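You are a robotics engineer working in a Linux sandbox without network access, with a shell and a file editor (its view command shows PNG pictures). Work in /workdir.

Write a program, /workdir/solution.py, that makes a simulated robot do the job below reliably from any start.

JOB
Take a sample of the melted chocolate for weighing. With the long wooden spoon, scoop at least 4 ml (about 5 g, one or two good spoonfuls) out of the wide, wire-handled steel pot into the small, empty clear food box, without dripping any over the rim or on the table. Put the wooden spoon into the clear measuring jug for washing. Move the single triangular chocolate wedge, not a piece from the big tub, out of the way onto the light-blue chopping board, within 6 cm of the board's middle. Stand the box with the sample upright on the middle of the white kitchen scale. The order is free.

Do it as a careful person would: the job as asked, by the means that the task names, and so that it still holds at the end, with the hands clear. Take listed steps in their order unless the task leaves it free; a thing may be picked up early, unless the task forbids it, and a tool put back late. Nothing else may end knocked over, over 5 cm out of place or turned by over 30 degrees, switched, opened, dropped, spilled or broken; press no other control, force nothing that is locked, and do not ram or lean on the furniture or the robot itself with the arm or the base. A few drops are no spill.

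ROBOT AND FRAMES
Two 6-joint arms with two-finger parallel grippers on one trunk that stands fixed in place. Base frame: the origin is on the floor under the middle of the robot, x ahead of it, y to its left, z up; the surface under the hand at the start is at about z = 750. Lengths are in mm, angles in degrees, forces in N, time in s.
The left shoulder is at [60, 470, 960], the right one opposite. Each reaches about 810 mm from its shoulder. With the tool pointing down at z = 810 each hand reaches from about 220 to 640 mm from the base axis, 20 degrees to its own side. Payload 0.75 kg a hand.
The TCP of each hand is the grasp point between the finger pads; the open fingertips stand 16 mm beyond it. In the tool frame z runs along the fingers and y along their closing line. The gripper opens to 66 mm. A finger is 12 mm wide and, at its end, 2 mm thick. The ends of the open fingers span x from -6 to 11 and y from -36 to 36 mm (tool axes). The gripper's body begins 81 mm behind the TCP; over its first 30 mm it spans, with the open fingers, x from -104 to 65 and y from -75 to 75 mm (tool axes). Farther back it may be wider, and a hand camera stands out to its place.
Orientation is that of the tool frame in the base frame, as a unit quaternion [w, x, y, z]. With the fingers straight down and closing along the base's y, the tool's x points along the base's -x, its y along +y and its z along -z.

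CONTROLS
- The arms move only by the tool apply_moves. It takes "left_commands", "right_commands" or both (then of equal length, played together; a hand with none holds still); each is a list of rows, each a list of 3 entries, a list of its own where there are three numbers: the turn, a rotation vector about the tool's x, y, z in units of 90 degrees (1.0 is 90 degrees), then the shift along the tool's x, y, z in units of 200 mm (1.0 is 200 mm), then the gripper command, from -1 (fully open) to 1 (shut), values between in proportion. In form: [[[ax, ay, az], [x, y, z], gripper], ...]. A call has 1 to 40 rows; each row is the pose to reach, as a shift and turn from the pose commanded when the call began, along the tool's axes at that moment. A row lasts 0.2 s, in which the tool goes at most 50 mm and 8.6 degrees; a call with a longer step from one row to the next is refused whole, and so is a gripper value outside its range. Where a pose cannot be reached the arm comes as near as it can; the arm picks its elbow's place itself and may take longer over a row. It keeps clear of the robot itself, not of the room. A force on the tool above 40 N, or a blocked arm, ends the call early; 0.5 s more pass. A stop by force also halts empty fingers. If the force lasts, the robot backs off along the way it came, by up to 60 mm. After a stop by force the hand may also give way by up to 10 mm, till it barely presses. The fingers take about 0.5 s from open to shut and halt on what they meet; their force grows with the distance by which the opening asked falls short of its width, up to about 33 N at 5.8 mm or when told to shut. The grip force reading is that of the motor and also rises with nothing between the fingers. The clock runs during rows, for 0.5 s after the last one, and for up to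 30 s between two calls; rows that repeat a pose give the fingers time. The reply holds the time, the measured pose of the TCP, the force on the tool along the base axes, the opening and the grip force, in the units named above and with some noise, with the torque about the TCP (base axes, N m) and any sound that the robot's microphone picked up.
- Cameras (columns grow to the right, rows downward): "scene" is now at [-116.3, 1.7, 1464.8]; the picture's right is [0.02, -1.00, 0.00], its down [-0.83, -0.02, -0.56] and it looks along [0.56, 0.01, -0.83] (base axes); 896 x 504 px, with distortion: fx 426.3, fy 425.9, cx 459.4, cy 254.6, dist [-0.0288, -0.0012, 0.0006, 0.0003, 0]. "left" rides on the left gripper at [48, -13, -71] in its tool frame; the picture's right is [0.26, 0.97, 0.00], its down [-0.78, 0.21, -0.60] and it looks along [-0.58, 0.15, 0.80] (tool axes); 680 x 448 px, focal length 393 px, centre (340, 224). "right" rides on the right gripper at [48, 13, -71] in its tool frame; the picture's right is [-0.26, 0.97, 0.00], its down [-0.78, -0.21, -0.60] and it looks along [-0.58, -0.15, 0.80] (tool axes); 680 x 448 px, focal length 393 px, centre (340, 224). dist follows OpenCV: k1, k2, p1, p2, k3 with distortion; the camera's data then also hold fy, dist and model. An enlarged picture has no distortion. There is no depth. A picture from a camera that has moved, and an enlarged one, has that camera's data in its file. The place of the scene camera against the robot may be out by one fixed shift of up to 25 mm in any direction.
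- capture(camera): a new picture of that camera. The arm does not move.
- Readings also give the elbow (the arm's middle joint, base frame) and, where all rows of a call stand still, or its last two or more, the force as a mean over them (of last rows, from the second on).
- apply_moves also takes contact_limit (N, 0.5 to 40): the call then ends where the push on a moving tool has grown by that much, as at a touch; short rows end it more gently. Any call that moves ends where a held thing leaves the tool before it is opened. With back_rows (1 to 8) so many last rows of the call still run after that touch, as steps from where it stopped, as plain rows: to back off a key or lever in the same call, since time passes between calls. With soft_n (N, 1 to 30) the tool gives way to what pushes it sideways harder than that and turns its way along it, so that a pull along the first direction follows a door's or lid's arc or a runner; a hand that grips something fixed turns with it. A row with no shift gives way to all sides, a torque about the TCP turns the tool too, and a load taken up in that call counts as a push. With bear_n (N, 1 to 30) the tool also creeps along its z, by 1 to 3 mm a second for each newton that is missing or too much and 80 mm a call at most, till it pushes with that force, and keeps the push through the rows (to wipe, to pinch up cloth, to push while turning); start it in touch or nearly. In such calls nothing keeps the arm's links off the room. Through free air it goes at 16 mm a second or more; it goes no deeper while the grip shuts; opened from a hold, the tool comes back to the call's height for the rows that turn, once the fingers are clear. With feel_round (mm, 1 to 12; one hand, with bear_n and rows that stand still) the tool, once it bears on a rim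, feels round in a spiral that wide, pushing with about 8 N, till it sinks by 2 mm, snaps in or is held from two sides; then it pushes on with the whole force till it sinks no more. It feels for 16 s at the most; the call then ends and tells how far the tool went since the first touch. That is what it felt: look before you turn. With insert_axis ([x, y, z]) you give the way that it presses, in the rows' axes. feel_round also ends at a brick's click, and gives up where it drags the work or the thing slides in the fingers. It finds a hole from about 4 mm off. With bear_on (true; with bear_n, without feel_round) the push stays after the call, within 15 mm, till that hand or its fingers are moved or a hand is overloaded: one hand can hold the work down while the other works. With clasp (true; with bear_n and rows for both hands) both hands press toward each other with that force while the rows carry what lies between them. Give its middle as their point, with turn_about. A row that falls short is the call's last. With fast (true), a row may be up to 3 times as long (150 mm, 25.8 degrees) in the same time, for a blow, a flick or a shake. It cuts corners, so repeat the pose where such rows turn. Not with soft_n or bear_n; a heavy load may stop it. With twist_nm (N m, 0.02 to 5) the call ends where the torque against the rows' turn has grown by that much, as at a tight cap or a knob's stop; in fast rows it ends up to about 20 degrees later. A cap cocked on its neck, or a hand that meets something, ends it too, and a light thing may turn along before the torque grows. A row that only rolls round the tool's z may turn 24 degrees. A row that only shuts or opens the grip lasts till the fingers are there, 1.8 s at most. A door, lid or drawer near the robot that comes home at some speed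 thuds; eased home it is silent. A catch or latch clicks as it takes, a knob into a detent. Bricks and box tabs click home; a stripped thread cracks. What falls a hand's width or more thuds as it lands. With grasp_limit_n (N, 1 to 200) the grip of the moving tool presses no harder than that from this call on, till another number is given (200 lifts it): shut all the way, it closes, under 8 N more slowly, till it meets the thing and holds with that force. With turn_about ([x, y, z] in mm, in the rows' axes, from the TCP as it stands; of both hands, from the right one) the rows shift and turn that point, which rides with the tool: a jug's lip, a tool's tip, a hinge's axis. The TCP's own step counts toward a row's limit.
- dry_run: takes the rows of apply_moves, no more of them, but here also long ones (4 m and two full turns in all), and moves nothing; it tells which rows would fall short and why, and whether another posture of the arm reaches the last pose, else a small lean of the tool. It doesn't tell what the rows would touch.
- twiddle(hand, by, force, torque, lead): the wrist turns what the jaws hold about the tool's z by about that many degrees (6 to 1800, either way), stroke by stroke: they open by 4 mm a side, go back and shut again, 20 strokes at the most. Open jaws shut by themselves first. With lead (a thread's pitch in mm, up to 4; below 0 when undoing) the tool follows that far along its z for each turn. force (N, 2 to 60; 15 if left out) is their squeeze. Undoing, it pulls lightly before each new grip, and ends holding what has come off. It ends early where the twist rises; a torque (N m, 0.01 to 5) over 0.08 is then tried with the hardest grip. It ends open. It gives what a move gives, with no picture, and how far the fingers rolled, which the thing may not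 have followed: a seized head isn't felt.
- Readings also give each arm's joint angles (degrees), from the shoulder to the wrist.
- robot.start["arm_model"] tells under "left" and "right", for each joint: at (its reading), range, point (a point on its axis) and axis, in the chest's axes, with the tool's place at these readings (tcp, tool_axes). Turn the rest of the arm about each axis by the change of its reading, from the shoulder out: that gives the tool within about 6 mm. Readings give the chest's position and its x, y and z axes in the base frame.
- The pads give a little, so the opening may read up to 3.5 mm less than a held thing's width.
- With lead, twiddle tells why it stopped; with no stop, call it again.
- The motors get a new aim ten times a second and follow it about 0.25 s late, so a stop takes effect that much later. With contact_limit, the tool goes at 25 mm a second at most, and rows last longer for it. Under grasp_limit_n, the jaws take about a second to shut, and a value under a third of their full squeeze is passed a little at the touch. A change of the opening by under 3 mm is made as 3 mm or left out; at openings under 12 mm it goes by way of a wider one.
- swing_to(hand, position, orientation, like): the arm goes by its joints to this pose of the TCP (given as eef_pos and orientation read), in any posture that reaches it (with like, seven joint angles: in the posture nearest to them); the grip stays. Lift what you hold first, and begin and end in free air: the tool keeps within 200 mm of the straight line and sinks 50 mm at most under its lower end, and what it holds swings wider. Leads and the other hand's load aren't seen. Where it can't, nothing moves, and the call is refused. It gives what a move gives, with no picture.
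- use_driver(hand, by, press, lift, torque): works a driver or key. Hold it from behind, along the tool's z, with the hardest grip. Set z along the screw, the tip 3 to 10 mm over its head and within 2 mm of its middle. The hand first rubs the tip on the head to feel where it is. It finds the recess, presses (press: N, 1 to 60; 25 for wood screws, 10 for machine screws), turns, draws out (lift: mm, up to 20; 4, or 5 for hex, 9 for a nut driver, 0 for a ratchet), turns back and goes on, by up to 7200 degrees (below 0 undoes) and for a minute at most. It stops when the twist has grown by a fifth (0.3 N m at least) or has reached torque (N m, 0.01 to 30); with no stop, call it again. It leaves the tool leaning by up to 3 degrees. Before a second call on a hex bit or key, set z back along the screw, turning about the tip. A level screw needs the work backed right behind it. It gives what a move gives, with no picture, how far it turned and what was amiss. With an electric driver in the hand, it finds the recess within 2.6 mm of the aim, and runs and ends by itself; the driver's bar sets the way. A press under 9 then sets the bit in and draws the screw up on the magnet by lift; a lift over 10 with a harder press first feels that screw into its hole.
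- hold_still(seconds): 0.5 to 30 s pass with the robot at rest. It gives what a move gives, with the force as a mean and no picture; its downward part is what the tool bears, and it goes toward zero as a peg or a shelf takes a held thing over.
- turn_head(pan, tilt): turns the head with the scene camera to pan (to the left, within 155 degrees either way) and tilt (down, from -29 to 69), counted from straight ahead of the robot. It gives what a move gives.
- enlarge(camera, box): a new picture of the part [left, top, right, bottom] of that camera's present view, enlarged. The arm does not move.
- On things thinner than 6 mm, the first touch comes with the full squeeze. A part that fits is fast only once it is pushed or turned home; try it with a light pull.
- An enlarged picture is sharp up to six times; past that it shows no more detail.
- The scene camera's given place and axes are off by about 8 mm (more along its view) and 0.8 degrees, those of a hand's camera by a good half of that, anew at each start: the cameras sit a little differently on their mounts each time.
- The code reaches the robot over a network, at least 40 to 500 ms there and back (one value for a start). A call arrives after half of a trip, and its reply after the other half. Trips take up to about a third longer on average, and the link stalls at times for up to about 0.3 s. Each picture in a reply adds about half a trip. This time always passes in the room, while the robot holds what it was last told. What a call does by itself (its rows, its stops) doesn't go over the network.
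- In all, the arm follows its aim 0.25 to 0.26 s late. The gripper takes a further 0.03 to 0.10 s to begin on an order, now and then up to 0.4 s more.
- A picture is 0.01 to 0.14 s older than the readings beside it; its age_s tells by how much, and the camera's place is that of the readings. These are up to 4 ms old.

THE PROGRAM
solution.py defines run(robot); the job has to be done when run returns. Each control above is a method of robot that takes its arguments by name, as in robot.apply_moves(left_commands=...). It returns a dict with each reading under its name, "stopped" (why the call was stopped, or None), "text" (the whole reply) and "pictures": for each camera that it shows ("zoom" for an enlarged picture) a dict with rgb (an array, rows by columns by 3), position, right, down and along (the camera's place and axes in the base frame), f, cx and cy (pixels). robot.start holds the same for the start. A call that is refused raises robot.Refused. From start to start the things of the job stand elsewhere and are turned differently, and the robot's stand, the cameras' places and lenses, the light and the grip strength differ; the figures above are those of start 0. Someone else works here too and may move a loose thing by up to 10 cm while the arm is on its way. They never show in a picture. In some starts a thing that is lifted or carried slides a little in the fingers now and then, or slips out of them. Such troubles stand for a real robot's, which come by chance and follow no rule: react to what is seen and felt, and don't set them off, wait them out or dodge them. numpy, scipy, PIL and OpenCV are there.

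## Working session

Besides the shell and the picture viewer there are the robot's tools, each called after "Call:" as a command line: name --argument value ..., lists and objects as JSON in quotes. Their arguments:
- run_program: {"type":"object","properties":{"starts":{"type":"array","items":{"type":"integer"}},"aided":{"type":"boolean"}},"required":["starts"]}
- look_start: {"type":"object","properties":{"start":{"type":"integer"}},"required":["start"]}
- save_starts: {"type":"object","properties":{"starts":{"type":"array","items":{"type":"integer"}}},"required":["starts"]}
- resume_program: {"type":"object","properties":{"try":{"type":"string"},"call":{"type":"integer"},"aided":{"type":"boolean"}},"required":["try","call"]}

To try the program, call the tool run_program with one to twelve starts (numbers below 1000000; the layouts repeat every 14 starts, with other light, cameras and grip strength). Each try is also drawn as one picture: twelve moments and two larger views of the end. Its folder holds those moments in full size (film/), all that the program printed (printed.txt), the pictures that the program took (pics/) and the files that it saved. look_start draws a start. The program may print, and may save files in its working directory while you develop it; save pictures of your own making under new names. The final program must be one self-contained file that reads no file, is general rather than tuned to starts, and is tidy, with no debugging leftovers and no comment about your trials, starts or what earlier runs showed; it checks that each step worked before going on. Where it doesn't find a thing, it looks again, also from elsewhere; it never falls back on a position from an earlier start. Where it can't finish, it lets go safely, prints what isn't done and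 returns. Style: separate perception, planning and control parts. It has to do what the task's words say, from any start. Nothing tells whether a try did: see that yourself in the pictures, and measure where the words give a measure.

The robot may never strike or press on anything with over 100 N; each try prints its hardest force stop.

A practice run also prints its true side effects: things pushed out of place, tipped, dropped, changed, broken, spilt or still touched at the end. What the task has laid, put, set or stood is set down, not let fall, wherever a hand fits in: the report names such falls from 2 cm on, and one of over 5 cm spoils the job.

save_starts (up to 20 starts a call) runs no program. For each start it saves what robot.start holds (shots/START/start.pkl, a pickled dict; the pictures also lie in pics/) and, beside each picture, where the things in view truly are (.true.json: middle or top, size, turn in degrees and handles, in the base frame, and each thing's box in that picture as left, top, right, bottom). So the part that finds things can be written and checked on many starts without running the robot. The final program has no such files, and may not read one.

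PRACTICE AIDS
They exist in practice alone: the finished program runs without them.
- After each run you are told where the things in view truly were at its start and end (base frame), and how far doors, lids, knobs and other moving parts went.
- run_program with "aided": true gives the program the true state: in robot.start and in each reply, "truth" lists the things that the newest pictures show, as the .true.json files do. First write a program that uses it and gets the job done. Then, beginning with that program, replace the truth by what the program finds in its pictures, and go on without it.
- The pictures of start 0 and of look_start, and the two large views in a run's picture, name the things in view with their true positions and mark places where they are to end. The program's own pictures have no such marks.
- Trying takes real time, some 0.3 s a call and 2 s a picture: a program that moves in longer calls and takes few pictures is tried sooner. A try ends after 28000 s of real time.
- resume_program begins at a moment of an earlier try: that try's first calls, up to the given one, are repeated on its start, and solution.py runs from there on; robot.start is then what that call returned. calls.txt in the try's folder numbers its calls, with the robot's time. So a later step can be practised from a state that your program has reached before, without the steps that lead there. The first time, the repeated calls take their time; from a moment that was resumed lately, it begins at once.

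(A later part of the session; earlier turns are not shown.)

View /tmp/m.png

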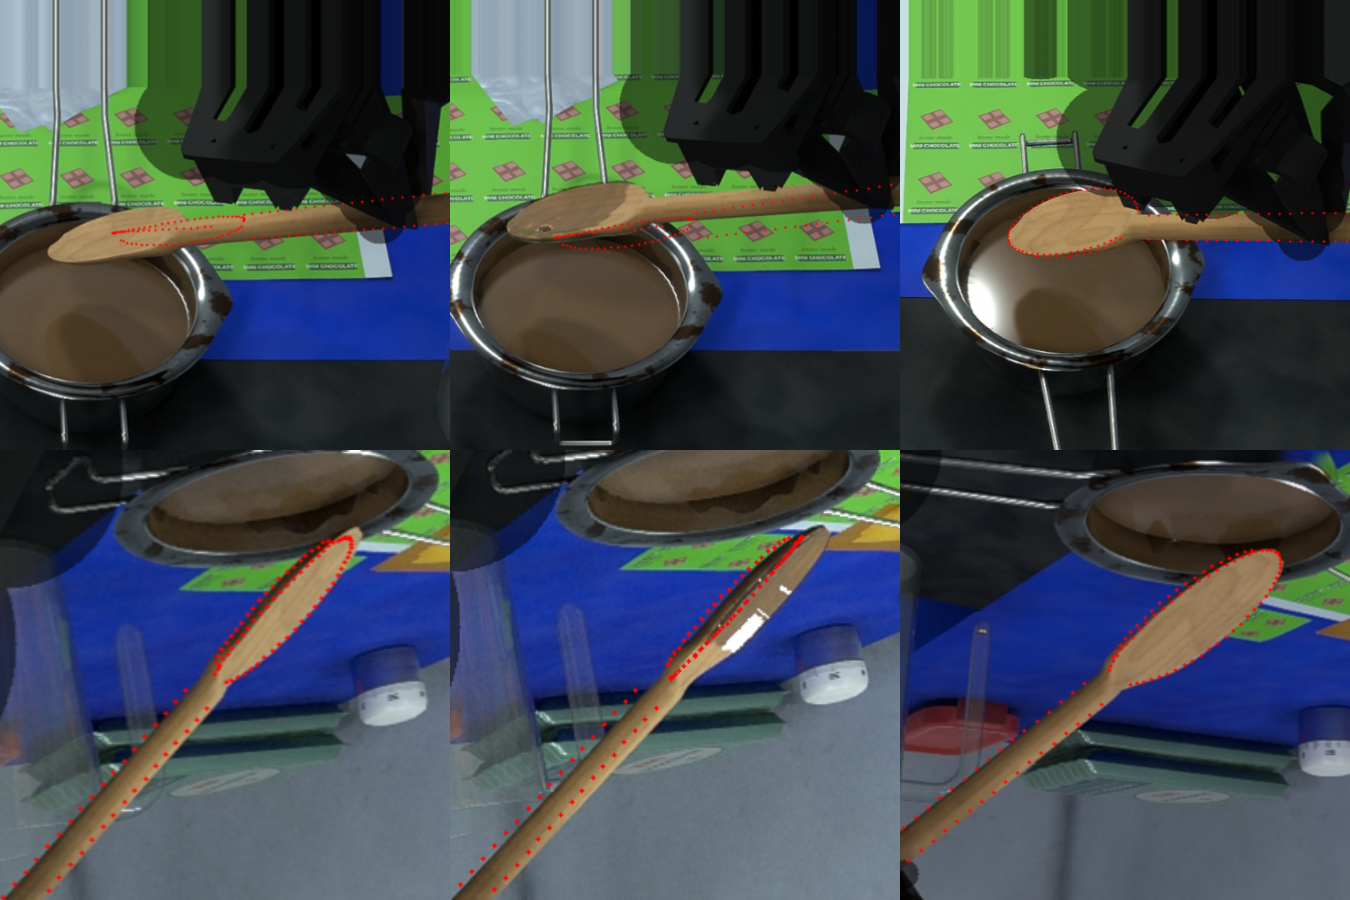

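```bash
cd /workdir && wc -l src/*.py && cat src/a_base.py src/b_see.py
```

```text
  115 src/a_base.py
  429 src/b_see.py
  355 src/c_plan.py
  272 src/d_control.py
  476 src/e_job.py
 1647 total
"""Takes a sample of melted chocolate for weighing.

Parts: geometry, perception, planning, control, the job. Lengths are in mm, angles in degrees.
"""
from dataclasses import dataclass

import cv2
import numpy as np
from scipy.optimize import least_squares
from scipy.spatial.transform import Rotation

# ----------------------------------------------------------------------------------------------
# Geometry
# ----------------------------------------------------------------------------------------------

TABLE = 750.0
UP = np.array([0.0, 0.0, 1.0])
FINGERS_DOWN = np.diag([-1.0, 1.0, -1.0])


class Trouble(Exception):
    """A step did not work."""


def turn(axis, angle):
    """Rotation matrices about the axis 0, 1 or 2, for one angle or an array of them."""
    angle = np.radians(np.asarray(angle, float))
    i, j = (axis + 1) % 3, (axis + 2) % 3
    out = np.zeros(angle.shape + (3, 3))
    out[..., axis, axis] = 1
    out[..., i, i] = out[..., j, j] = np.cos(angle)
    out[..., j, i] = np.sin(angle)
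    out[..., i, j] = -np.sin(angle)
    return out


def attitude(yaw, pitch=0.0, roll=0.0):
    """Axes turned by yaw about z, then nose down by pitch, then by roll about the nose."""
    return turn(2, yaw) @ turn(1, pitch) @ turn(0, roll)


def from_rotvec(vector):
    return Rotation.from_rotvec(vector, degrees=True).as_matrix()


def to_rotvec(axes):
    return Rotation.from_matrix(axes).as_rotvec(degrees=True)


def wrap(angle):
    return (angle + 180.0) % 360.0 - 180.0


def heading(vector):
    return float(np.degrees(np.arctan2(vector[1], vector[0])))


def unit(vectors):
    return vectors / (np.linalg.norm(vectors, axis=-1, keepdims=True) + 1e-9)


@dataclass(frozen=True, eq=False)
class Pose:
    """A frame: its origin and, as columns, its axes. Both may be stacks of many."""
    at: np.ndarray
    axes: np.ndarray

    def __matmul__(self, inner):
        return Pose(self.at + (self.axes @ inner.at[..., None])[..., 0], self.axes @ inner.axes)

    def inverse(self):
        back = np.swapaxes(self.axes, -1, -2)
        return Pose(-(back @ self.at[..., None])[..., 0], back)

    def place(self, points):
        """Points of this frame (N by 3) in the outer frame."""
        return np.asarray(points, float) @ np.swapaxes(self.axes, -1, -2) + self.at[..., None, :]

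    def point(self, x, y, z):
        return self.at + self.axes @ np.array([x, y, z], float)

    def moved(self, shift):
        return Pose(self.at + shift, self.axes)

    def toward(self, other, part):
        spin = from_rotvec(part * to_rotvec(self.axes.T @ other.axes))
        return Pose(self.at + part * (other.at - self.at), self.axes @ spin)

    def gap(self, other):
        """Distance and angle to the other pose."""
        return (float(np.linalg.norm(other.at - self.at)),
                float(np.linalg.norm(to_rotvec(self.axes.T @ other.axes))))

    def miss(self, other):
        """The shift and the turn from this pose to the other, along this one's axes."""
        step = self.inverse() @ other
        return np.r_[step.at, to_rotvec(step.axes)]

    @property
    def yaw(self):
        return heading(self.axes[:, 0])

    @property
    def pitch(self):
        return float(-np.degrees(np.arcsin(self.axes[2, 0])))


LEVEL = Pose(np.zeros(3), np.eye(3))


def standing(x, y, yaw, z=TABLE):
    """The pose of a thing that stands level."""
    return Pose(np.stack(np.broadcast_arrays(x, y, z), -1).astype(float), turn(2, yaw))


# ----------------------------------------------------------------------------------------------
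# Perception: the things' outlines are fitted to the edges in the pictures
# ----------------------------------------------------------------------------------------------

def pieces_of(line):
    """The pieces (N, 2, 3) between the points of a line."""
    return np.stack([line[:-1], line[1:]], 1)


def strokes(corners, z, closed=True, step=4.0):
    """Short pieces along a polygon at the height z."""
    corners = np.asarray(corners, float)
    if closed:
        corners = np.vstack([corners, corners[:1]])
    run = np.r_[0, np.cumsum(np.linalg.norm(np.diff(corners, axis=0), axis=1))]
    marks = np.linspace(0, run[-1], max(2, int(run[-1] / step) + 1))
    return pieces_of(np.stack([np.interp(marks, run, corners[:, 0]), np.interp(marks, run, corners[:, 1]),
                               np.full(len(marks), float(z))], 1))


def arc(radius, first=0.0, last=360.0, centre=(0.0, 0.0)):
    angles = np.radians(np.linspace(first, last, 2 + int(abs(last - first) / 6)))
    return np.stack([np.cos(angles), np.sin(angles)], 1) * radius + centre


def rounded(length, width, radius, centre=(0.0, 0.0)):
    inner = np.array([length, width]) / 2 - radius
    signs = ((1, 1), (-1, 1), (-1, -1), (1, -1))
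    return np.vstack([arc(radius, 90 * k, 90 * k + 90, inner * sign + centre) for k, sign in enumerate(signs)])


def mirrored(corners, z, step=4.0):
    """An open line and its mirror image across the x axis."""
    corners = np.asarray(corners, float)
    return np.vstack([strokes(corners, z, False, step), strokes(corners * [1, -1], z, False, step)])


@dataclass(frozen=True, eq=False)
class Shape:
    """A thing in its own frame, whose origin lies on what the thing stands on.

    edges are what a camera sees of it. solids are the upright rounded blocks that enclose it:
    middle x, length, width, corner radius, height. period is the turn after which it looks the same.
    """
    name: str
    period: float
    least_score: float
    solids: tuple
    edges: np.ndarray

    @property
    def radius(self):
        return float(np.linalg.norm(self.edges[..., :2], axis=-1).max())


STRAY = 115.0  # how far a thing is first looked for around its last place
SCALE_TOP, BOARD_TOP, WEDGE_TOP, BOX_RIM, POT_RIM, JUG_RIM = 18.0, 8.0, 23.0, 60.0, 57.0, 144.0
WEDGE_CORNERS = np.array([[33.0, 12.7], [-27.0, 16.7], [-6.0, -29.4]])
SPOON_TIP, SPOON_AXIS, SPOON_LIP, SPOON_BELLY = 149.5, 6.0, 10.5, 9.5
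SPOON_BOWL, SPOON_BOWL_HALF = 107.0, np.array([42.4, 24.0])

SCALE = Shape("kitchen scale", 360, 0.8, ((0, 220, 170, 19, 21),), np.vstack([
    strokes(rounded(221, 170, 19), SCALE_TOP - 1),
    strokes(rounded(25, 61, 1, (-85.5, 0.5)), SCALE_TOP),
    strokes(arc(9.5, centre=(-86, -54.5)), SCALE_TOP + 2)]))
BOARD = Shape("chopping board", 360, 0.75, ((0, 146, 260, 14, 8),), np.vstack([
    strokes(rounded(146, 236, 14, (1, 12)), BOARD_TOP),
    strokes(rounded(126, 191, 12, (2, -1)), BOARD_TOP),
    strokes(rounded(60, 14, 6.9, (2, 110.5)), BOARD_TOP)]))
BOX = Shape("food box", 180, 0.62, ((0, 162, 90, 25, 61),), np.vstack([
    strokes(rounded(162, 90, 25), BOX_RIM),
    strokes(rounded(153, 81, 21), BOX_RIM),
    strokes(rounded(143, 72, 20), 1)]))
POT = Shape("melting pot", 360, 0.55,
            ((0, 140, 140, 70, 58), (118, 110, 38, 12, 69), (-80, 34, 34, 3, 60)), np.vstack([
    mirrored(np.vstack([arc(65.5, 0, 72), [[0, 71]], arc(65.5, 108, 180)]), POT_RIM),
    strokes(arc(53.5), POT_RIM - 3),
    mirrored([[68, 18.5], [130, 14], [160, 13.5], [168, 7], [169, 0]], 63),
    mirrored([[68, 15], [130, 10.5], [158, 10]], 63),
    mirrored([[-68, 16], [-92, 16]], POT_RIM)]))
JUG = Shape("measuring jug", 360, 0.55,
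            ((0, 122, 122, 61, 145), (70, 64, 28, 8, 145), (-55, 34, 30, 14, 145)), np.vstack([
    mirrored(np.vstack([arc(59.5, 0, 140), [[-69, 7], [-71, 0]]]), JUG_RIM),
    mirrored([[55, 11], [82, 11]], JUG_RIM - 5),
    strokes(arc(49.5), 2)]))
SPOON = Shape("wooden spoon", 360, 0.9, ((0, 299, 14, 7, 13), (107, 85, 48, 24, 16)), np.vstack([
    strokes(arc(SPOON_BOWL_HALF, -160, 160, (SPOON_BOWL, 0)), SPOON_LIP, False),
    mirrored([[60, 5.4], [-146, 6.3], [-SPOON_TIP, 0]], SPOON_AXIS)]))
WEDGE = Shape("chocolate wedge", 360, 0.85, ((0, 66, 66, 33, 23),), strokes(WEDGE_CORNERS, WEDGE_TOP, step=2))
TINTS = {WEDGE: (WEDGE.edges[:, 0] * [0.6, 0.6, 1], 0.12, 0.76),
         SPOON: (np.array([(x, 0, 10) for x in range(-140, 140, 10)]), 0.3, 1.02)}


def edge_field(rgb, noise=2.5):
    """Each pixel's edge as (cos, sin) of twice its direction, scaled by its local contrast."""
    smooth = cv2.GaussianBlur(rgb, (0, 0), 1.0)
    gx = cv2.Sobel(smooth, cv2.CV_32F, 1, 0, scale=1 / 8)
    gy = cv2.Sobel(smooth, cv2.CV_32F, 0, 1, scale=1 / 8)
    xx, yy, xy = (gx * gx).sum(2), (gy * gy).sum(2), (gx * gy).sum(2)
    around = cv2.GaussianBlur(xx + yy, (0, 0), 2.5)
    return np.dstack([yy - xx, -2 * xy]) / (0.5 * (xx + yy + around) + noise ** 2)[..., None]


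def doubled(vectors):
    x, y = vectors[..., 0], vectors[..., 1]
    return np.stack([x * x - y * y, 2 * x * y], -1) / (x * x + y * y + 1e-9)[..., None]


def sample(image, pixels):
    flat = pixels.reshape(-1, pixels.shape[-2], 2).astype(np.float32)
    return cv2.remap(image, flat, None, cv2.INTER_LINEAR).reshape(pixels.shape[:-1] + image.shape[2:])


class View:
    """A picture and its camera, whose frame has x to the picture's right and z along the view.

    fix is the motion from where the camera is said to be to where it is.
    """

    def __init__(self, picture, fix=LEVEL):
        self.rgb = np.ascontiguousarray(np.asarray(picture["rgb"], np.float32)[..., :3])
        self.camera = fix @ Pose(np.array(picture["position"], float),
                                 np.array([picture["right"], picture["down"], picture["along"]], float).T)
        self.focal = np.array([picture["f"], picture.get("fy", picture["f"])], float)
        self.centre = np.array([picture["cx"], picture["cy"]], float)
        self.radial = np.array(picture.get("dist", (0.0, 0.0))[:2], float)
        self.clear = np.ones(self.rgb.shape[:2], np.float32)
        self.fields = {}

    def project(self, points):
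        local = (points - self.camera.at) @ self.camera.axes
        flat = local[..., :2] / np.maximum(local[..., 2:], 1.0)
        if self.radial.any():
            square = np.minimum((flat ** 2).sum(-1, keepdims=True), 3.0)
            flat = flat * (1 + self.radial[0] * square + self.radial[1] * square ** 2)
        return self.centre + self.focal * flat

    def pixel_size(self, point):
        return float(np.linalg.norm(point - self.camera.at) / self.focal[0])

    def hide(self, balls, margin):
        """Marks what lies behind the balls (x, y, z, radius) as not to be seen."""
        for ball in balls:
            if (ball[:3] - self.camera.at) @ self.camera.axes[:, 2] > ball[3] + margin:
                u, v = np.clip(self.project(ball[:3]), -9999, 9999).astype(int)
                cv2.circle(self.clear, (int(u), int(v)), int((ball[3] + margin) / self.pixel_size(ball[:3])), 0, -1)
        self.fields = {}

    def shows(self, pieces):
        return sample(self.clear, self.project(pieces.mean(-2))) > 0.5

    def field(self, blur):
        """The edge field, blurred by about that many pixels."""
        level = 0 if blur < 0.7 else 1 + int(np.round(2 * np.log2(max(blur, 1.0))))
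        if level not in self.fields:
            if level == 0:
                self.fields[0] = edge_field(self.rgb) * self.clear[..., None]
            else:
                sigma = 2 ** ((level - 1) / 2)
                self.fields[level] = cv2.GaussianBlur(self.field(0), (0, 0), sigma) * np.hypot(1, sigma / 1.6)
        return self.fields[level]

    def support(self, pieces, blur=0.0):
        """How well the picture's edges follow each of the pieces (..., N, 2, 3)."""
        ends = self.project(pieces.reshape(-1, 3)).reshape(pieces.shape[:-1] + (2,))
        first, last = ends[..., 0, :], ends[..., 1, :]
        return (sample(self.field(blur), (first + last) / 2) * doubled(last - first)).sum(-1)

    def from_above(self, centre, reach, z, step):
        """The plane at the height z around the centre, and where it is seen. Columns go with x, rows with y."""
        x, y = np.meshgrid(*(c + np.arange(-r, r + step / 2, step) for c, r in zip(centre, reach)))
        pixels = self.project(np.dstack([x, y, np.full(x.shape, z)])).astype(np.float32)
        plan = cv2.remap(self.rgb, pixels, None, cv2.INTER_LINEAR, borderMode=cv2.BORDER_REPLICATE)
        return plan, sample(self.clear, pixels)


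def placed(edges, pose):
    points = pose.place(edges.reshape(-1, 3))
    return points.reshape(points.shape[:-2] + edges.shape)


def all_edges(things):
    return np.vstack([placed(thing.edges, pose) for thing, pose in things.items()])


def climb(merit, first, spread, rounds=10, count=120):
    """Cross-entropy search; merit(candidates, narrowing) rates a batch of parameter vectors."""
    rng = np.random.default_rng(0)
    mean, cover = np.array(first, float), np.diag(np.square(spread, dtype=float))
    for k in range(rounds):
        draws = rng.multivariate_normal(np.zeros(len(mean)), cover, count // 2, method="cholesky")
        batch = mean + np.vstack([draws, -draws])
        best = batch[np.argsort(merit(batch, 0.72 ** k))[-count // 6:]]
        cover = 0.7 * np.cov(best.T) + 0.3 * cover
        mean = best.mean(0)
    return mean


def best_fit(merit, spread, draws=3000, starts=4):
    """The best parameters around zero, from the likeliest of many draws. Returns them and their merit."""
    spread = np.asarray(spread, float)

    def weighed(batch, narrowing):
        return merit(batch, narrowing) - 0.006 * np.square(batch / spread).sum(1)

    batch = np.random.default_rng(0).normal(size=(draws, len(spread))) * spread
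    rating = np.concatenate([weighed(part, 1.5) for part in np.array_split(batch, 1 + draws // 500)])
    fits = np.array([climb(weighed, first, 0.4 * spread, 12, 100) for first in batch[np.argsort(rating)[-starts:]]])
    best = fits[np.argmax(weighed(fits, 0.0))]
    return best, float(merit(best[None], 0.0)[0])


def candidates(view, thing, centre, reach, floor, count=6, cell=3.0):
    """The likeliest places (x, y, yaw) of a thing's middle within the reach around the centre."""
    half = int(thing.radius / cell) + 2
    cells = np.ceil(np.asarray(reach) / cell).astype(int) + half
    middles, runs = thing.edges.mean(1), thing.edges[:, 1] - thing.edges[:, 0]
    levels = np.round(middles[:, 2] / 6)
    layers = []
    for level in np.unique(levels):
        own = levels == level
        plan, seen = view.from_above(centre, cells * cell, floor + middles[own, 2].mean(), cell / 3)
        field = edge_field(plan) * seen[..., None]
        layers.append((own, cv2.split(cv2.GaussianBlur(field, (0, 0), 2.0)[::3, ::3].astype(np.float32))))
    best = best_yaw = None
    for yaw in np.arange(0, thing.period, min(8.0, np.degrees(1.5 * cell / thing.radius))):
        spin = turn(2, yaw).T
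        spots = np.round((middles @ spin)[:, :2] / cell).astype(int) + half
        weights = doubled(runs @ spin)
        total = 0
        for own, channels in layers:
            for k, channel in enumerate(channels):
                kernel = np.zeros((2 * half + 1,) * 2, np.float32)
                np.add.at(kernel, (spots[own, 1], spots[own, 0]), weights[own, k])
                total = total + cv2.matchTemplate(channel, kernel, cv2.TM_CCORR)
        if best is None:
            best, best_yaw = total, np.zeros(total.shape)
        best_yaw[total > best] = yaw
        best = np.maximum(best, total)
    rows, columns = np.nonzero(best == cv2.dilate(best, np.ones((7, 7), np.uint8)))
    order = np.argsort(-best[rows, columns])[:count]
    corner = np.asarray(centre[:2]) - (cells - half) * cell
    return [(corner[0] + cell * c, corner[1] + cell * r, best_yaw[r, c])
            for r, c in zip(rows[order], columns[order])]


@dataclass(frozen=True, eq=False)
class Sighting:
    """A pose, how well the picture bears it out, and how much of the thing is in sight there."""
    pose: Pose
    score: float
    seen: float


def sighting_of(view, edges, pose, least_seen=0.5):
    pieces = placed(edges, pose)
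    seen = float(view.shows(pieces).mean())
    return Sighting(pose, float(view.support(pieces, 0.6 / view.pixel_size(pose.at)).mean() / max(seen, least_seen)), seen)


def settle_outline(view, thing, guess, floor, slack=0.0):
    """Fits a thing near the guess (x, y, yaw). With slack, it may lie that much nearer or farther."""
    start = np.array([guess[0], guess[1], floor])
    blur = 2.0 / view.pixel_size(start)
    nearer = (view.camera.at - start) / (view.camera.at[2] - floor)

    def poses(batch):
        return standing(batch[..., 0], batch[..., 1], batch[..., 2], floor).moved(slack * batch[..., 3:] * nearer)

    def merit(batch, narrowing):
        return view.support(placed(thing.edges, poses(batch)), blur * narrowing).mean(-1)

    best = climb(merit, (*guess, 0.0), [3, 3, np.degrees(3 / thing.radius), 1], 11 if slack else 7, 60)
    return sighting_of(view, thing.edges, poses(best))


def floor_under(point, things):
    """The height of what lies under a point: the scale, the board or the table."""
    for support, top in ((SCALE, SCALE_TOP), (BOARD, BOARD_TOP)):
        if support in things:
            local = things[support].inverse().point(point[0], point[1], TABLE)
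            if np.all(np.abs(local[:2]) < np.array(support.solids[0][1:3]) / 2):
                return TABLE + top
    return TABLE


def has_its_colour(view, thing, pose):
    """Whether a thing whose outline is easily mistaken is also as brown as it should be."""
    if thing not in TINTS:
        return True
    points, least, most = TINTS[thing]
    red, _, blue = sample(view.rgb, view.project(pose.place(points))).T + 1
    return least < np.median(np.log(red / blue)) < most


def search(view, thing, centre, reach, things, slack=0.0):
    """The best sighting of a thing within the reach around the centre; a small one may stand on one of the things."""
    supports, rough = (things, TABLE + SCALE_TOP / 2) if thing in (WEDGE, BOX) else ({}, TABLE)
    fits = []
    for x, y, yaw in candidates(view, thing, centre[:2], reach, rough):
        floor = floor_under((x, y), supports)
        x, y = (x, y) + (view.camera.at[:2] - (x, y)) * (floor - rough) / (view.camera.at[2] - rough)
        fit = settle_outline(view, thing, (x, y, yaw), floor, slack)
        if has_its_colour(view, thing, fit.pose):
            fits.append(fit)
    return max(fits, key=lambda fit: fit.score, default=Sighting(LEVEL, 0.0, 0.0))


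def track(view, thing, things, within):
    """The pose of one of the things: as it was unless it is seen elsewhere, None if it is gone."""
    pose = things[thing]
    old = sighting_of(view, thing.edges, pose, 0.05)
    if old.seen > 0.6 and old.score > 1.25 * thing.least_score:
        return pose
    new = search(view, thing, pose.at, (STRAY, STRAY), things)
    if new.score >= thing.least_score and new.score > old.score + 0.15 and (old.seen > 0.2 or new.seen > 0.8):
        turned = abs(wrap((new.pose.yaw - pose.yaw) * 360 / thing.period)) * thing.period / 360
        return new.pose if new.pose.gap(pose)[0] > within or turned > 10 + within else pose
    return None if old.seen > 0.3 and old.score < 0.55 * thing.least_score else pose


def swivel(pivot, batch):
    """Motions from rows of a shift and a turn about the pivot."""
    spin = from_rotvec(batch[..., 3:])
    return Pose(pivot + batch[..., :3] - spin @ pivot, spin)


def camera_error(view, pivot, pieces, spread, blur):
    """The motion that brings a camera to where it truly is, from known edges in its picture, and a score."""
    pieces = pieces[view.shows(pieces)]
    if len(pieces) < 20:
        return LEVEL, 0.0
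    pieces = pieces[::1 + len(pieces) // 260]

    def merit(batch, narrowing):
        return view.support(placed(pieces, swivel(pivot, batch).inverse()), blur * max(narrowing, 0.16)).mean(-1)

    best, score = best_fit(merit, spread)
    return swivel(pivot, best), score


def spoon_outline(eye):
    """The edges of the spoon in its own frame, as they show to an eye at that place of the frame."""
    half, middle = np.r_[SPOON_BOWL_HALF, SPOON_BELLY], np.array([SPOON_BOWL, 0, SPOON_LIP])
    sight = unit((eye - middle) / half)
    level = unit(np.cross(sight, UP))
    belly = pieces_of(arc(1.0, 0, 180) @ [level, np.cross(sight, level)])
    belly = belly[(belly[:, 0, 2] < -0.3) & (belly[:, 0, 0] > -0.85)]
    bowl = np.vstack([pieces_of(arc(1.0, -160, 160) @ np.eye(3)[:2]), belly])
    bowl[..., 2] += 0.09 * bowl[..., 0] - 0.18 * bowl[..., 0] ** 2
    flat = np.vstack([mirrored([[58, 5.6], [-144, 6.1]], 0, 6), strokes(arc(6.1, 110, 250, (-144.3, 0)), 0, False, 0.9)])
    across = unit(np.cross([1, 0, 0], eye - SPOON_AXIS * UP))
    return np.vstack([bowl * half + middle, flat[..., :2] @ [[1, 0, 0], across] + SPOON_AXIS * UP])


def fit_spoon(views, near, pivot, spread, blur, draws):
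    """The pose of the spoon that the views bear out best, moved from a near one along the pivot's axes."""
    outlines = [spoon_outline(near.inverse().point(*view.camera.at)) for view in views]
    inner = pivot.inverse() @ near

    def poses(batch):
        return pivot @ Pose(batch[..., :3], from_rotvec(batch[..., 3:])) @ inner

    def merit(batch, narrowing):
        spoons = poses(batch)
        return sum(view.support(placed(edges, spoons), max(blur * narrowing, 0.6) / view.pixel_size(pivot.at)).mean(-1)
                   for view, edges in zip(views, outlines))

    return poses(best_fit(merit, spread, draws, 1 + draws // 1000)[0])


def held_spoon(views, expected, tool, spread):
    """The spoon as each view shows it. The spread tells how far it may have slid and turned in the fingers."""
    along = expected.axes[:, 0]
    normal = unit(np.cross(along, tool.axes[:, 1]))
    grip = expected.point((tool.point(0, 0, 12) - expected.at) @ along, 0, SPOON_AXIS)
    pivot = Pose(grip, np.stack([along, np.cross(normal, along), normal], 1))
    rough = fit_spoon(views, expected, pivot, spread, 4.0, int(300 * spread[4]) + 1500)
    sightings = []
    for view in views:
        pose = fit_spoon([view], rough, Pose(grip, rough.axes), (3, 3, 3, 4, 1.5, 1.5), 2.0, 2000)
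        sightings.append(sighting_of(view, spoon_outline(pose.inverse().point(*view.camera.at)), pose, 0.25))
    return sightings


def spoon_gauges(view, spoon):
    """What a picture tells of the spoon's pose: functions of a pose that are zero for the true one, with their noise."""
    def gauge(spots, signs, lengthwise, noise):
        ray = unit(spoon.point(*spots[0]) - view.camera.at)
        across = unit(np.cross(ray, spoon.axes[:, 0]))
        way = np.cross(across, ray) if lengthwise else across
        return lambda pose: signs @ (pose.place(spots) - spoon.place(spots)) @ way, noise

    bowl, butt = [(SPOON_BOWL - 12, 0, SPOON_LIP - 2)], [(-SPOON_TIP, 0, SPOON_AXIS)]
    sides = [(SPOON_BOWL, side * SPOON_BOWL_HALF[1], SPOON_LIP) for side in (-1, 1)]
    shown = view.shows(spoon.place([bowl[0], butt[0]])[:, None])
    return [gauge(bowl, [1], False, 0.8 if shown[0] else 3), gauge(bowl, [1], True, 1.2 if shown[0] else 8),
            gauge(butt, [1], False, 1.8), gauge(butt, [1], True, 2.5 if shown[1] else 30),
            gauge(sides, [1, -1], False, 3 if shown[0] else 30)]


def leaning_spoon_score(view, jug, bearing):
    """How clearly the spoon's handle rises from the jug's floor over its rim, near the bearing."""
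    def merit(batch, narrowing):
        around = turn(2, bearing + batch[:, 0])
        tip = jug.at + (around @ (np.tanh(batch[:, 1:4]) * [20, 25, 2] + [-22, 0, 6])[..., None])[..., 0]
        axis = unit(jug.at + around[..., 0] * (52 + batch[:, 4:]) + JUG_RIM * UP - tip)
        line = tip[:, None] + np.arange(130, 2 * SPOON_TIP - 5, 6)[:, None] * axis[:, None]
        across = SPOON_AXIS * unit(np.cross(axis, view.camera.at - tip))[:, None]
        pieces = np.concatenate([np.stack([side[:, :-1], side[:, 1:]], 2) for side in (line - across, line + across)], 1)
        return view.support(pieces, 4.0 * max(narrowing, 0.15) / view.pixel_size(jug.at)).mean(-1)

    return best_fit(merit, (60, 1, 1, 1, 4))[1]


def puddle_area(view, box):
    """The area in square mm of the largest patch on the box's floor that is darker and browner than the rest."""
    x, y = np.meshgrid(np.arange(-70, 70.5), np.arange(-36, 36.5))
    pixels = view.project(box.place(np.dstack([x, y, np.full(x.shape, 3.0)])))
    red, green, blue = np.moveaxis(sample(cv2.GaussianBlur(view.rgb, (0, 0), 1.0), pixels) + 1, -1, 0)
    brown = np.log(red / blue)
    wet = (green < 0.9 * np.percentile(green, 60)) & (brown > np.percentile(brown, 30) + 0.17)
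    wet = (wet & (sample(view.clear, pixels) > 0.5)).astype(np.uint8)
    for operation, size in ((cv2.MORPH_OPEN, 5), (cv2.MORPH_CLOSE, 11)):
        wet = cv2.morphologyEx(wet, operation, cv2.getStructuringElement(cv2.MORPH_ELLIPSE, (size, size)))
    outlines, _ = cv2.findContours(wet, cv2.RETR_EXTERNAL, cv2.CHAIN_APPROX_SIMPLE)
    return max((cv2.contourArea(outline) for outline in outlines), default=0.0)
```

```bash
cd /workdir && cat src/c_plan.py
```

```text
# ----------------------------------------------------------------------------------------------
# Planning: the arm's linkage, room around it, and the ways of the hand and the spoon
# ----------------------------------------------------------------------------------------------

UPPER_ARM, FOREARM, HAND, FINGERTIP, FULLY_OPEN = np.array([60.0, 0.0, 300.0]), 300.0, 199.7, 16.0, 66.0
WRIST_TO_TOOL = np.array([[0.0, 0.0, 1.0], [0.0, 1.0, 0.0], [-1.0, 0.0, 0.0]])
JOINTS_LOW = np.array([-175.0, -104.0, 2.0, -175.0, 8.0, -175.0])
JOINTS_HIGH = np.array([175.0, 70.0, 178.0, 175.0, 121.0, 175.0])
STAND_FRONT, STAND_TOP = 188.0, 835.0

HAND_BALLS = np.array(
    [(x, y, -96, 17) for x in (-21, 0, 21) for y in (-59, -30, 0, 30, 59)]
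    + [(x, y, -96, 17) for x in (-55, -87) for y in (-12, 12)]
    + [(-80, 0, -128, 28), (48, 0, -88, 24), (0, 0, -135, 45), (0, 0, -190, 40)], float)
SPOON_BALLS = np.array(
    [(x, 0, SPOON_AXIS, 7) for x in range(-143, 70, 14)]
    + [(x, y, 8, 8) for x in (88, 107, 126) for y in (-13, 13)] + [(141, 0, 8, 8)], float)
LOAD_BALLS = {SPOON: SPOON_BALLS,
              WEDGE: np.array([(x, y, 8, 8) for x, y in WEDGE_CORNERS], float),
              BOX: np.array([(x, y, 8, 8) for x in (-68, -23, 23, 68) for y in (-33, 33)], float)}


def stack(poses):
    return Pose(np.array([pose.at for pose in poses]), np.array([pose.axes for pose in poses]))


def through(poses, step, swing=4.0):
    """Poses along straight lines through the given ones, without the first."""
    out = []
    for first, last in zip(poses, poses[1:]):
        distance, angle = first.gap(last)
        count = int(np.ceil(max(distance / step, angle / swing, 1)))
        out += [first.toward(last, k / count) for k in range(1, count + 1)]
    return out


def carried(balls, pose):
    centres = pose.place(balls[:, :3])
    return np.concatenate([centres, np.broadcast_to(balls[:, 3:], centres.shape[:-1] + (1,))], -1)


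class Linkage:
    """One arm with its elbow up and its wrist bent down. All methods take stacks.

    offsets is how far the joints truly stand from their readings, shift how far the shoulder from its place.
    """

    def __init__(self, side, offsets=0.0, shift=0.0):
        self.sign = 1.0 if side == "right" else -1.0
        self.offsets = offsets
        self.shoulder = np.array([60.0, -470.0 * self.sign, 960.0]) + shift
        self.span = np.linalg.norm(UPPER_ARM) + FOREARM

    def bearing(self, point):
        return heading(point - self.shoulder)

    def links(self, joints):
        """Elbow, wrist and tool."""
        swing, lift, bend, twist, tilt, roll = np.moveaxis(joints + self.offsets, -1, 0)
        elbow = self.shoulder + attitude(self.sign * swing, lift) @ UPPER_ARM
        forearm = attitude(self.sign * swing, lift + bend - 90, self.sign * twist)
        wrist = elbow + FOREARM * forearm[..., 0]
        axes = forearm @ turn(1, tilt) @ turn(0, self.sign * roll) @ WRIST_TO_TOOL
        return elbow, wrist, Pose(wrist + HAND * axes[..., 2], axes)

    def tool(self, joints):
        return self.links(joints)[2]

    def joints(self, tool):
        x, y, z = np.moveaxis(tool.at - HAND * tool.axes[..., 2] - self.shoulder, -1, 0)
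        swing, out, upper = np.degrees(np.arctan2(y, x)), np.hypot(x, y), np.linalg.norm(UPPER_ARM)
        far = np.hypot(out, z)
        rise = np.arctan2(z, out) + np.arccos(np.clip((upper ** 2 + far ** 2 - FOREARM ** 2) / (2 * upper * far), -1, 1))
        lift = np.degrees(np.arctan2(UPPER_ARM[2], UPPER_ARM[0]) - rise)
        dip = np.degrees(np.arctan2(upper * np.sin(rise) - z, out - upper * np.cos(rise)))
        hand = np.swapaxes(attitude(swing, dip), -1, -2) @ tool.axes @ WRIST_TO_TOOL.T
        twist = np.degrees(np.arctan2(hand[..., 1, 0], -hand[..., 2, 0]))
        tilt = np.degrees(np.arccos(np.clip(hand[..., 0, 0], -1, 1)))
        roll = np.degrees(np.arctan2(hand[..., 0, 1], hand[..., 0, 2]))
        joints = [self.sign * swing, lift, dip + 90 - lift, self.sign * twist, tilt, self.sign * roll]
        return np.stack(joints, -1) - self.offsets

    def leeway(self, tools):
        """The least margin along a path, to the joints' ends in degrees or to full stretch in half mm."""
        joints = self.joints(tools)
        if len(joints) > 1 and np.abs(np.diff(joints, axis=0)).max() > 100:
            return -50.0
        stretch = self.span - np.linalg.norm(tools.at - HAND * tools.axes[..., 2] - self.shoulder, axis=-1).max()
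        return float(min((joints - JOINTS_LOW).min(), (JOINTS_HIGH - joints).min(), stretch / 2))

    def balls(self, joints):
        """Balls (x, y, z, radius) that enclose the arm and the hand without its fingers."""
        elbow, wrist, tool = self.links(joints)
        parts = np.linspace(0, 1, 9)[:, None]
        arm = np.concatenate([self.shoulder + parts * (elbow - self.shoulder)[..., None, :],
                              elbow[..., None, :] + parts * (wrist - elbow)[..., None, :]], -2)[..., 3:, :]
        arm = np.concatenate([arm, np.full(arm.shape[:-1] + (1,), 40.0)], -1)
        return np.concatenate([arm, carried(HAND_BALLS, tool)], -2)


def finger_balls(width):
    return np.array([(0, side * (width / 2 + out), z, radius) for side in (-1, 1)
                     for out, z, radius in ((2, 9, 7), (4, -6, 9), (7, -24, 12), (11, -45, 16), (13, -68, 18))], float)


def clearance(balls, things):
    """The least gap between the balls and the things (a pose for each shape) or the robot's stand."""
    balls = balls.reshape(-1, 4)

    def gap(beside, above):
        outside = np.hypot(np.maximum(beside, 0), np.maximum(above, 0))
        return (outside + np.minimum(np.maximum(beside, above), 0) - balls[:, 3]).min()

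    gaps = [gap(balls[:, 0] - STAND_FRONT, balls[:, 2] - STAND_TOP)]
    for thing, pose in things.items():
        local = pose.inverse().place(balls[:, :3])
        for middle, length, width, radius, height in thing.solids:
            over = np.abs(local[:, :2] - [middle, 0]) - [length / 2 - radius, width / 2 - radius]
            beside = np.linalg.norm(np.maximum(over, 0), axis=1) + np.minimum(over.max(1), 0) - radius
            gaps.append(gap(beside, local[:, 2] - height))
    return float(min(gaps))


def without(things, *left_out):
    return {thing: pose for thing, pose in things.items() if thing not in left_out}


def strain(linkage, tools, things, width, load=None):
    """How near a path of the tool comes to the arm's limits and to things: 0 is at ease, inf won't do.

    load is the balls of what is held, in the tool's frame.
    """
    tools = stack(tools)
    leeway = linkage.leeway(tools)
    if leeway < 2:
        return np.inf
    body = linkage.balls(linkage.joints(tools))
    small = finger_balls(width) if load is None else np.vstack([finger_balls(width), load])
    room = min(clearance(body, things), clearance(carried(small, tools), things) + 8,
               (body[..., 2] - body[..., 3]).min() - TABLE)
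    return np.inf if room < 2 else (max(0.0, 16 - leeway) ** 2 + max(0.0, 26 - room) ** 2) / 10


def easiest(options, cost, what):
    """The option of least cost."""
    options = list(options)
    costs = [cost(option) for option in options]
    if not np.isfinite(min(costs, default=np.inf)):
        raise Trouble(f"no free way to {what}")
    return options[int(np.argmin(costs))]


def joint_way(linkage, first, last):
    """Tool poses from one pose to another with all joints turning evenly."""
    ends = linkage.joints(stack([first, last]))
    tools = linkage.tool(np.linspace(ends[0], ends[1], 25))
    poses = [Pose(at, axes) for at, axes in zip(tools.at, tools.axes)]
    lengths = np.array([a.gap(b) for a, b in zip(poses, poses[1:])]).max(0) * 24
    tools = linkage.tool(np.linspace(ends[0], ends[1], 2 + int(max(lengths[0] / 28, lengths[1] / 5))))
    return [Pose(at, axes) for at, axes in zip(tools.at[1:], tools.axes[1:])]


def free_way(linkage, first, last, things, width, load=None):
    """A way through free air: up as far as is needed, across, and down."""
    def way(height):
        over = [pose.moved(UP * max(0.0, height - pose.at[2])) for pose in (first, last)]
        return (through([first, over[0]], 20), joint_way(linkage, *over), through([over[1], last], 20))

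    def cost(height):
        rising, across, sinking = way(height)
        if min(linkage.leeway(stack(rising)), linkage.leeway(stack(sinking))) < 0:
            return np.inf
        return strain(linkage, across, things, width, load) + (height - lowest) / 20

    lowest = min(first.at[2], last.at[2])
    return sum(way(easiest(lowest + np.arange(0, 200, 20.0), cost, "move the hand")), [])


def pinch(point, yaw, lean=0.0, side_lean=0.0):
    """The tool with its fingertips at the point, closing across the yaw and leaning along it."""
    axes = attitude(yaw, 0.0, side_lean) @ turn(1, -lean) @ FINGERS_DOWN
    return Pose(np.asarray(point, float) - FINGERTIP * axes[:, 2], axes)


def backed(tool, distance):
    """The tool drawn back along its fingers."""
    return tool.moved(-distance * tool.axes[:, 2])


@dataclass(frozen=True, eq=False)
class Grasp:
    """A way to hold a thing: the tool in the thing's frame, and how much less it is liked than the best."""
    tool: Pose
    opening: float
    widths: tuple
    grounded: bool
    dislike: float


def wedge_grasps():
    """Grips on a corner and the side across from it; the fingers lean so that they cannot miss the corner."""
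    grasps = []
    for k, dislike in ((2, 0), (1, 3)):
        corner, first, last = np.roll(WEDGE_CORNERS, -k, axis=0)
        along = unit(last - first)
        middle = (corner + first + along * ((corner - first) @ along)) / 2
        for way in (along, -along):
            grasps += [Grasp(pinch((*(middle + way * 8 * np.tan(np.radians(lean))), 6), heading(way), lean),
                             FULLY_OPEN, (25, 60), False, dislike + abs(abs(lean) - 28) / 4 + (lean < 0))
                       for lean in (-28, -18, 18, 28)]
    return grasps


def box_grasps():
    walls = [((0, side * 42), 0, 0) for side in (-1, 1)] + [((side * 78, 0), 90, 6) for side in (-1, 1)]
    return [Grasp(pinch((*spot, BOX_RIM - 30), yaw + flip, lean), 40, (1.1, 12), False, dislike + lean / 10)
            for spot, yaw, dislike in walls for flip in (0, 180) for lean in (0, 12)]


def spoon_grasp(back, lean, side_lean, dislike, flip=0):
    """A grip on the spoon's handle, that far back from its tip."""
    point = (SPOON_TIP - back, SPOON_AXIS * np.tan(np.radians(side_lean)) * (-1 if flip else 1), 0)
    return Grasp(pinch(point, flip, lean, side_lean), 44, (7, 15), True, dislike + side_lean ** 2 / 40)


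def scooping_grasps():
    """The less the fingers lean, the deeper the handle lies between them."""
    return [spoon_grasp(back, lean, side, abs(back - 192) / 10 + lean ** 2 / 50)
            for back in (176, 192, 208, 224) for lean in (0, 8, 16) for side in range(-15, 11, 5)]


def shifting_grasps():
    return [spoon_grasp(back, lean, side, abs(back - 130) / 50 + abs(lean) / 10 + flip / 60, flip)
            for back in (100, 130, 240, 260, 280) for lean in (-15, 0, 15) for side in (-10, 0, 10) for flip in (0, 180)]


def grasp_strain(linkage, grasp, pose, things):
    tool = pose @ grasp.tool
    way = [backed(tool, distance) for distance in (90, 50, 25, 0)] + [tool.moved(UP * 45)]
    return grasp.dislike + strain(linkage, way, things, grasp.opening)


def spoon_shift(linkage, spoon, things):
    """For a spoon that lies hemmed in: a grip to shift it by, and a place near by with room to take it."""
    def place_cost(place):
        way = stack(through([spoon, place], 15.0, 6.0))
        if clearance(carried(SPOON_BALLS, way), things) < min(4.0, clearance(carried(SPOON_BALLS, spoon), things)):
            return np.inf
        return grasp_strain(linkage, usual, place, things) + spoon.gap(place)[0] / 15 + spoon.gap(place)[1] / 8

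    def cost(option):
        grasp, place = option
        return costs[place] + sum(grasp_strain(linkage, grasp, pose, things) for pose in (spoon, place))

    usual = spoon_grasp(192, 8, 0, 0)
    places = [spoon @ standing(ahead, aside, yaw, 0.0)
              for ahead in (-30, 0, 30) for aside in range(-90, 91, 15) for yaw in (-24, -12, 0, 12, 24)]
    costs = {place: place_cost(place) for place in places}
    grasps = sorted(shifting_grasps(), key=lambda grasp: grasp_strain(linkage, grasp, spoon, things))[:10]
    return easiest([(grasp, place) for grasp in grasps for place in sorted(places, key=costs.get)[:8]], cost, "free the spoon")


def spoon_by(spot, point, yaw, pitch=0.0, roll=0.0):
    """The spoon with the spot of its axis (x in its frame) at the point."""
    axes = attitude(yaw, pitch, roll)
    return Pose(np.asarray(point, float) - axes @ [spot, 0.0, SPOON_AXIS], axes)


def tip_way(vessel, yaw, stations):
    """Spoon poses at a vessel from stations: the tip's lead over the middle, its height, the pitch."""
    return [spoon_by(SPOON_TIP, vessel.at + attitude(yaw) @ [lead, 0, height], yaw, pitch)
            for lead, height, pitch in stations]


FULL_PITCH, EMPTY_PITCH = 1.0, 8.0  # the bowl stays the lowest part, so nothing runs down the handle
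ABOVE_POT = (36, 120, EMPTY_PITCH)
DIP = ((33, 92, 20), (30, 72, 36), (30, 42, 36), (31, 10, 36))
SCOOP = ((37, 12, 31), (42, 22, 26), (44, 35, 19), (42, 47, 13), (42, 60, 7), (42, 74, 3))
OVER_POT = (42, 92, FULL_PITCH)
POUR = ((FULL_PITCH, 0), (8, 28), (15, 55), (22, 80))
INTO_JUG = ((40, JUG_RIM + 34, EMPTY_PITCH), (25, JUG_RIM + 28, 30), (5, JUG_RIM + 20, 66),
            (10, JUG_RIM - 55, 66), (24, 12, 66))


def spoon_strain(linkage, in_hand, poses, things, vessel):
    """The strain of a way of the spoon at a vessel, which the spoon but not the hand may come close to."""
    tools = [pose @ in_hand.inverse() for pose in poses]
    return (strain(linkage, tools, things, 12.0)
            + strain(linkage, tools, without(things, vessel), 12.0, carried(SPOON_BALLS, in_hand)))


def scoop_options(linkage, in_hand, things):
    """The cost of scooping at each of some yaws."""
    pot = things[POT]
    bearing = linkage.bearing(pot.at)
    return {bearing + turned: abs(turned + 10) / 10 + spoon_strain(
        linkage, in_hand, tip_way(pot, bearing + turned, (ABOVE_POT, *DIP, *SCOOP, OVER_POT)), things, POT)
        for turned in range(-40, 41, 10)}


def best_scooping_grasp(linkage, spoon, things):
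    """The grip that is easiest to take and to scoop with, or None if the spoon lies hemmed in."""
    costs = {grasp: grasp_strain(linkage, grasp, spoon, things) for grasp in scooping_grasps()}
    best, least = None, 45.0
    for grasp in sorted(costs, key=costs.get):
        if costs[grasp] < min(least, 30):
            cost = costs[grasp] + min(scoop_options(linkage, grasp.tool.inverse(), things).values())
            if cost < least:
                best, least = grasp, cost
    return best


def pour_way(box, yaw, side):
    """Spoon poses from level over the box to tipped to one side."""
    over = box.at + attitude(yaw) @ [0, 11 * side, BOX_RIM + 36]
    return [spoon_by(SPOON_BOWL + 12, over, yaw, pitch, side * roll) for pitch, roll in POUR]


def level_way(first, last, step=14.0):
    """Spoon poses that bring its bowl straight from one place to another, keeping it level."""
    def by_bowl(pose):
        return Pose(pose.point(SPOON_BOWL, 0, SPOON_AXIS), pose.axes)

    offset = Pose(-np.array([SPOON_BOWL, 0, SPOON_AXIS]), np.eye(3))
    return [pose @ offset for pose in through([by_bowl(first), by_bowl(last)], step, 3.0)]


def level_transit(linkage, in_hand, first, last, things):
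    """Spoon poses that lead across to the last one, as high up as is needed."""
    def way(rise):
        height = max(pose.point(SPOON_BOWL, 0, 0)[2] for pose in (first, last)) + rise
        return [pose.moved(UP * max(0.0, height - pose.point(SPOON_BOWL, 0, 0)[2])) for pose in (first, last)]

    def cost(rise):
        return spoon_strain(linkage, in_hand, level_way(*way(rise), 25.0), things, None) + abs(rise) / 4

    return way(easiest(range(0, 140, 20), cost, "carry the spoon")) + [last]


def camera_aimed(side, place, target, roll):
    """The tool pose that puts a hand's camera at the place, looking at the target."""
    sign = 1 if side == "right" else -1
    mount = np.array([[-0.26 * sign, 0.97, 0], [-0.78, -0.21 * sign, -0.6], [-0.58, -0.15 * sign, 0.8]]).T
    mount = Pose(np.array([48.0, 13.0 * sign, -71.0]), Rotation.from_matrix(mount).as_matrix())
    along = unit(target - place)
    right = unit(np.cross(along, UP))
    return Pose(place, np.stack([right, np.cross(along, right), along], 1) @ turn(2, roll)) @ mount.inverse()


def outlook(linkage, side, place, target, things):
    """The easiest tool pose from which a hand's camera looks at the target."""
    return easiest([camera_aimed(side, place, target, roll) for roll in range(-180, 180, 15)],
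                   lambda tool: strain(linkage, [tool], things, FULLY_OPEN) + tool.axes[2, 2], "look from there")
```

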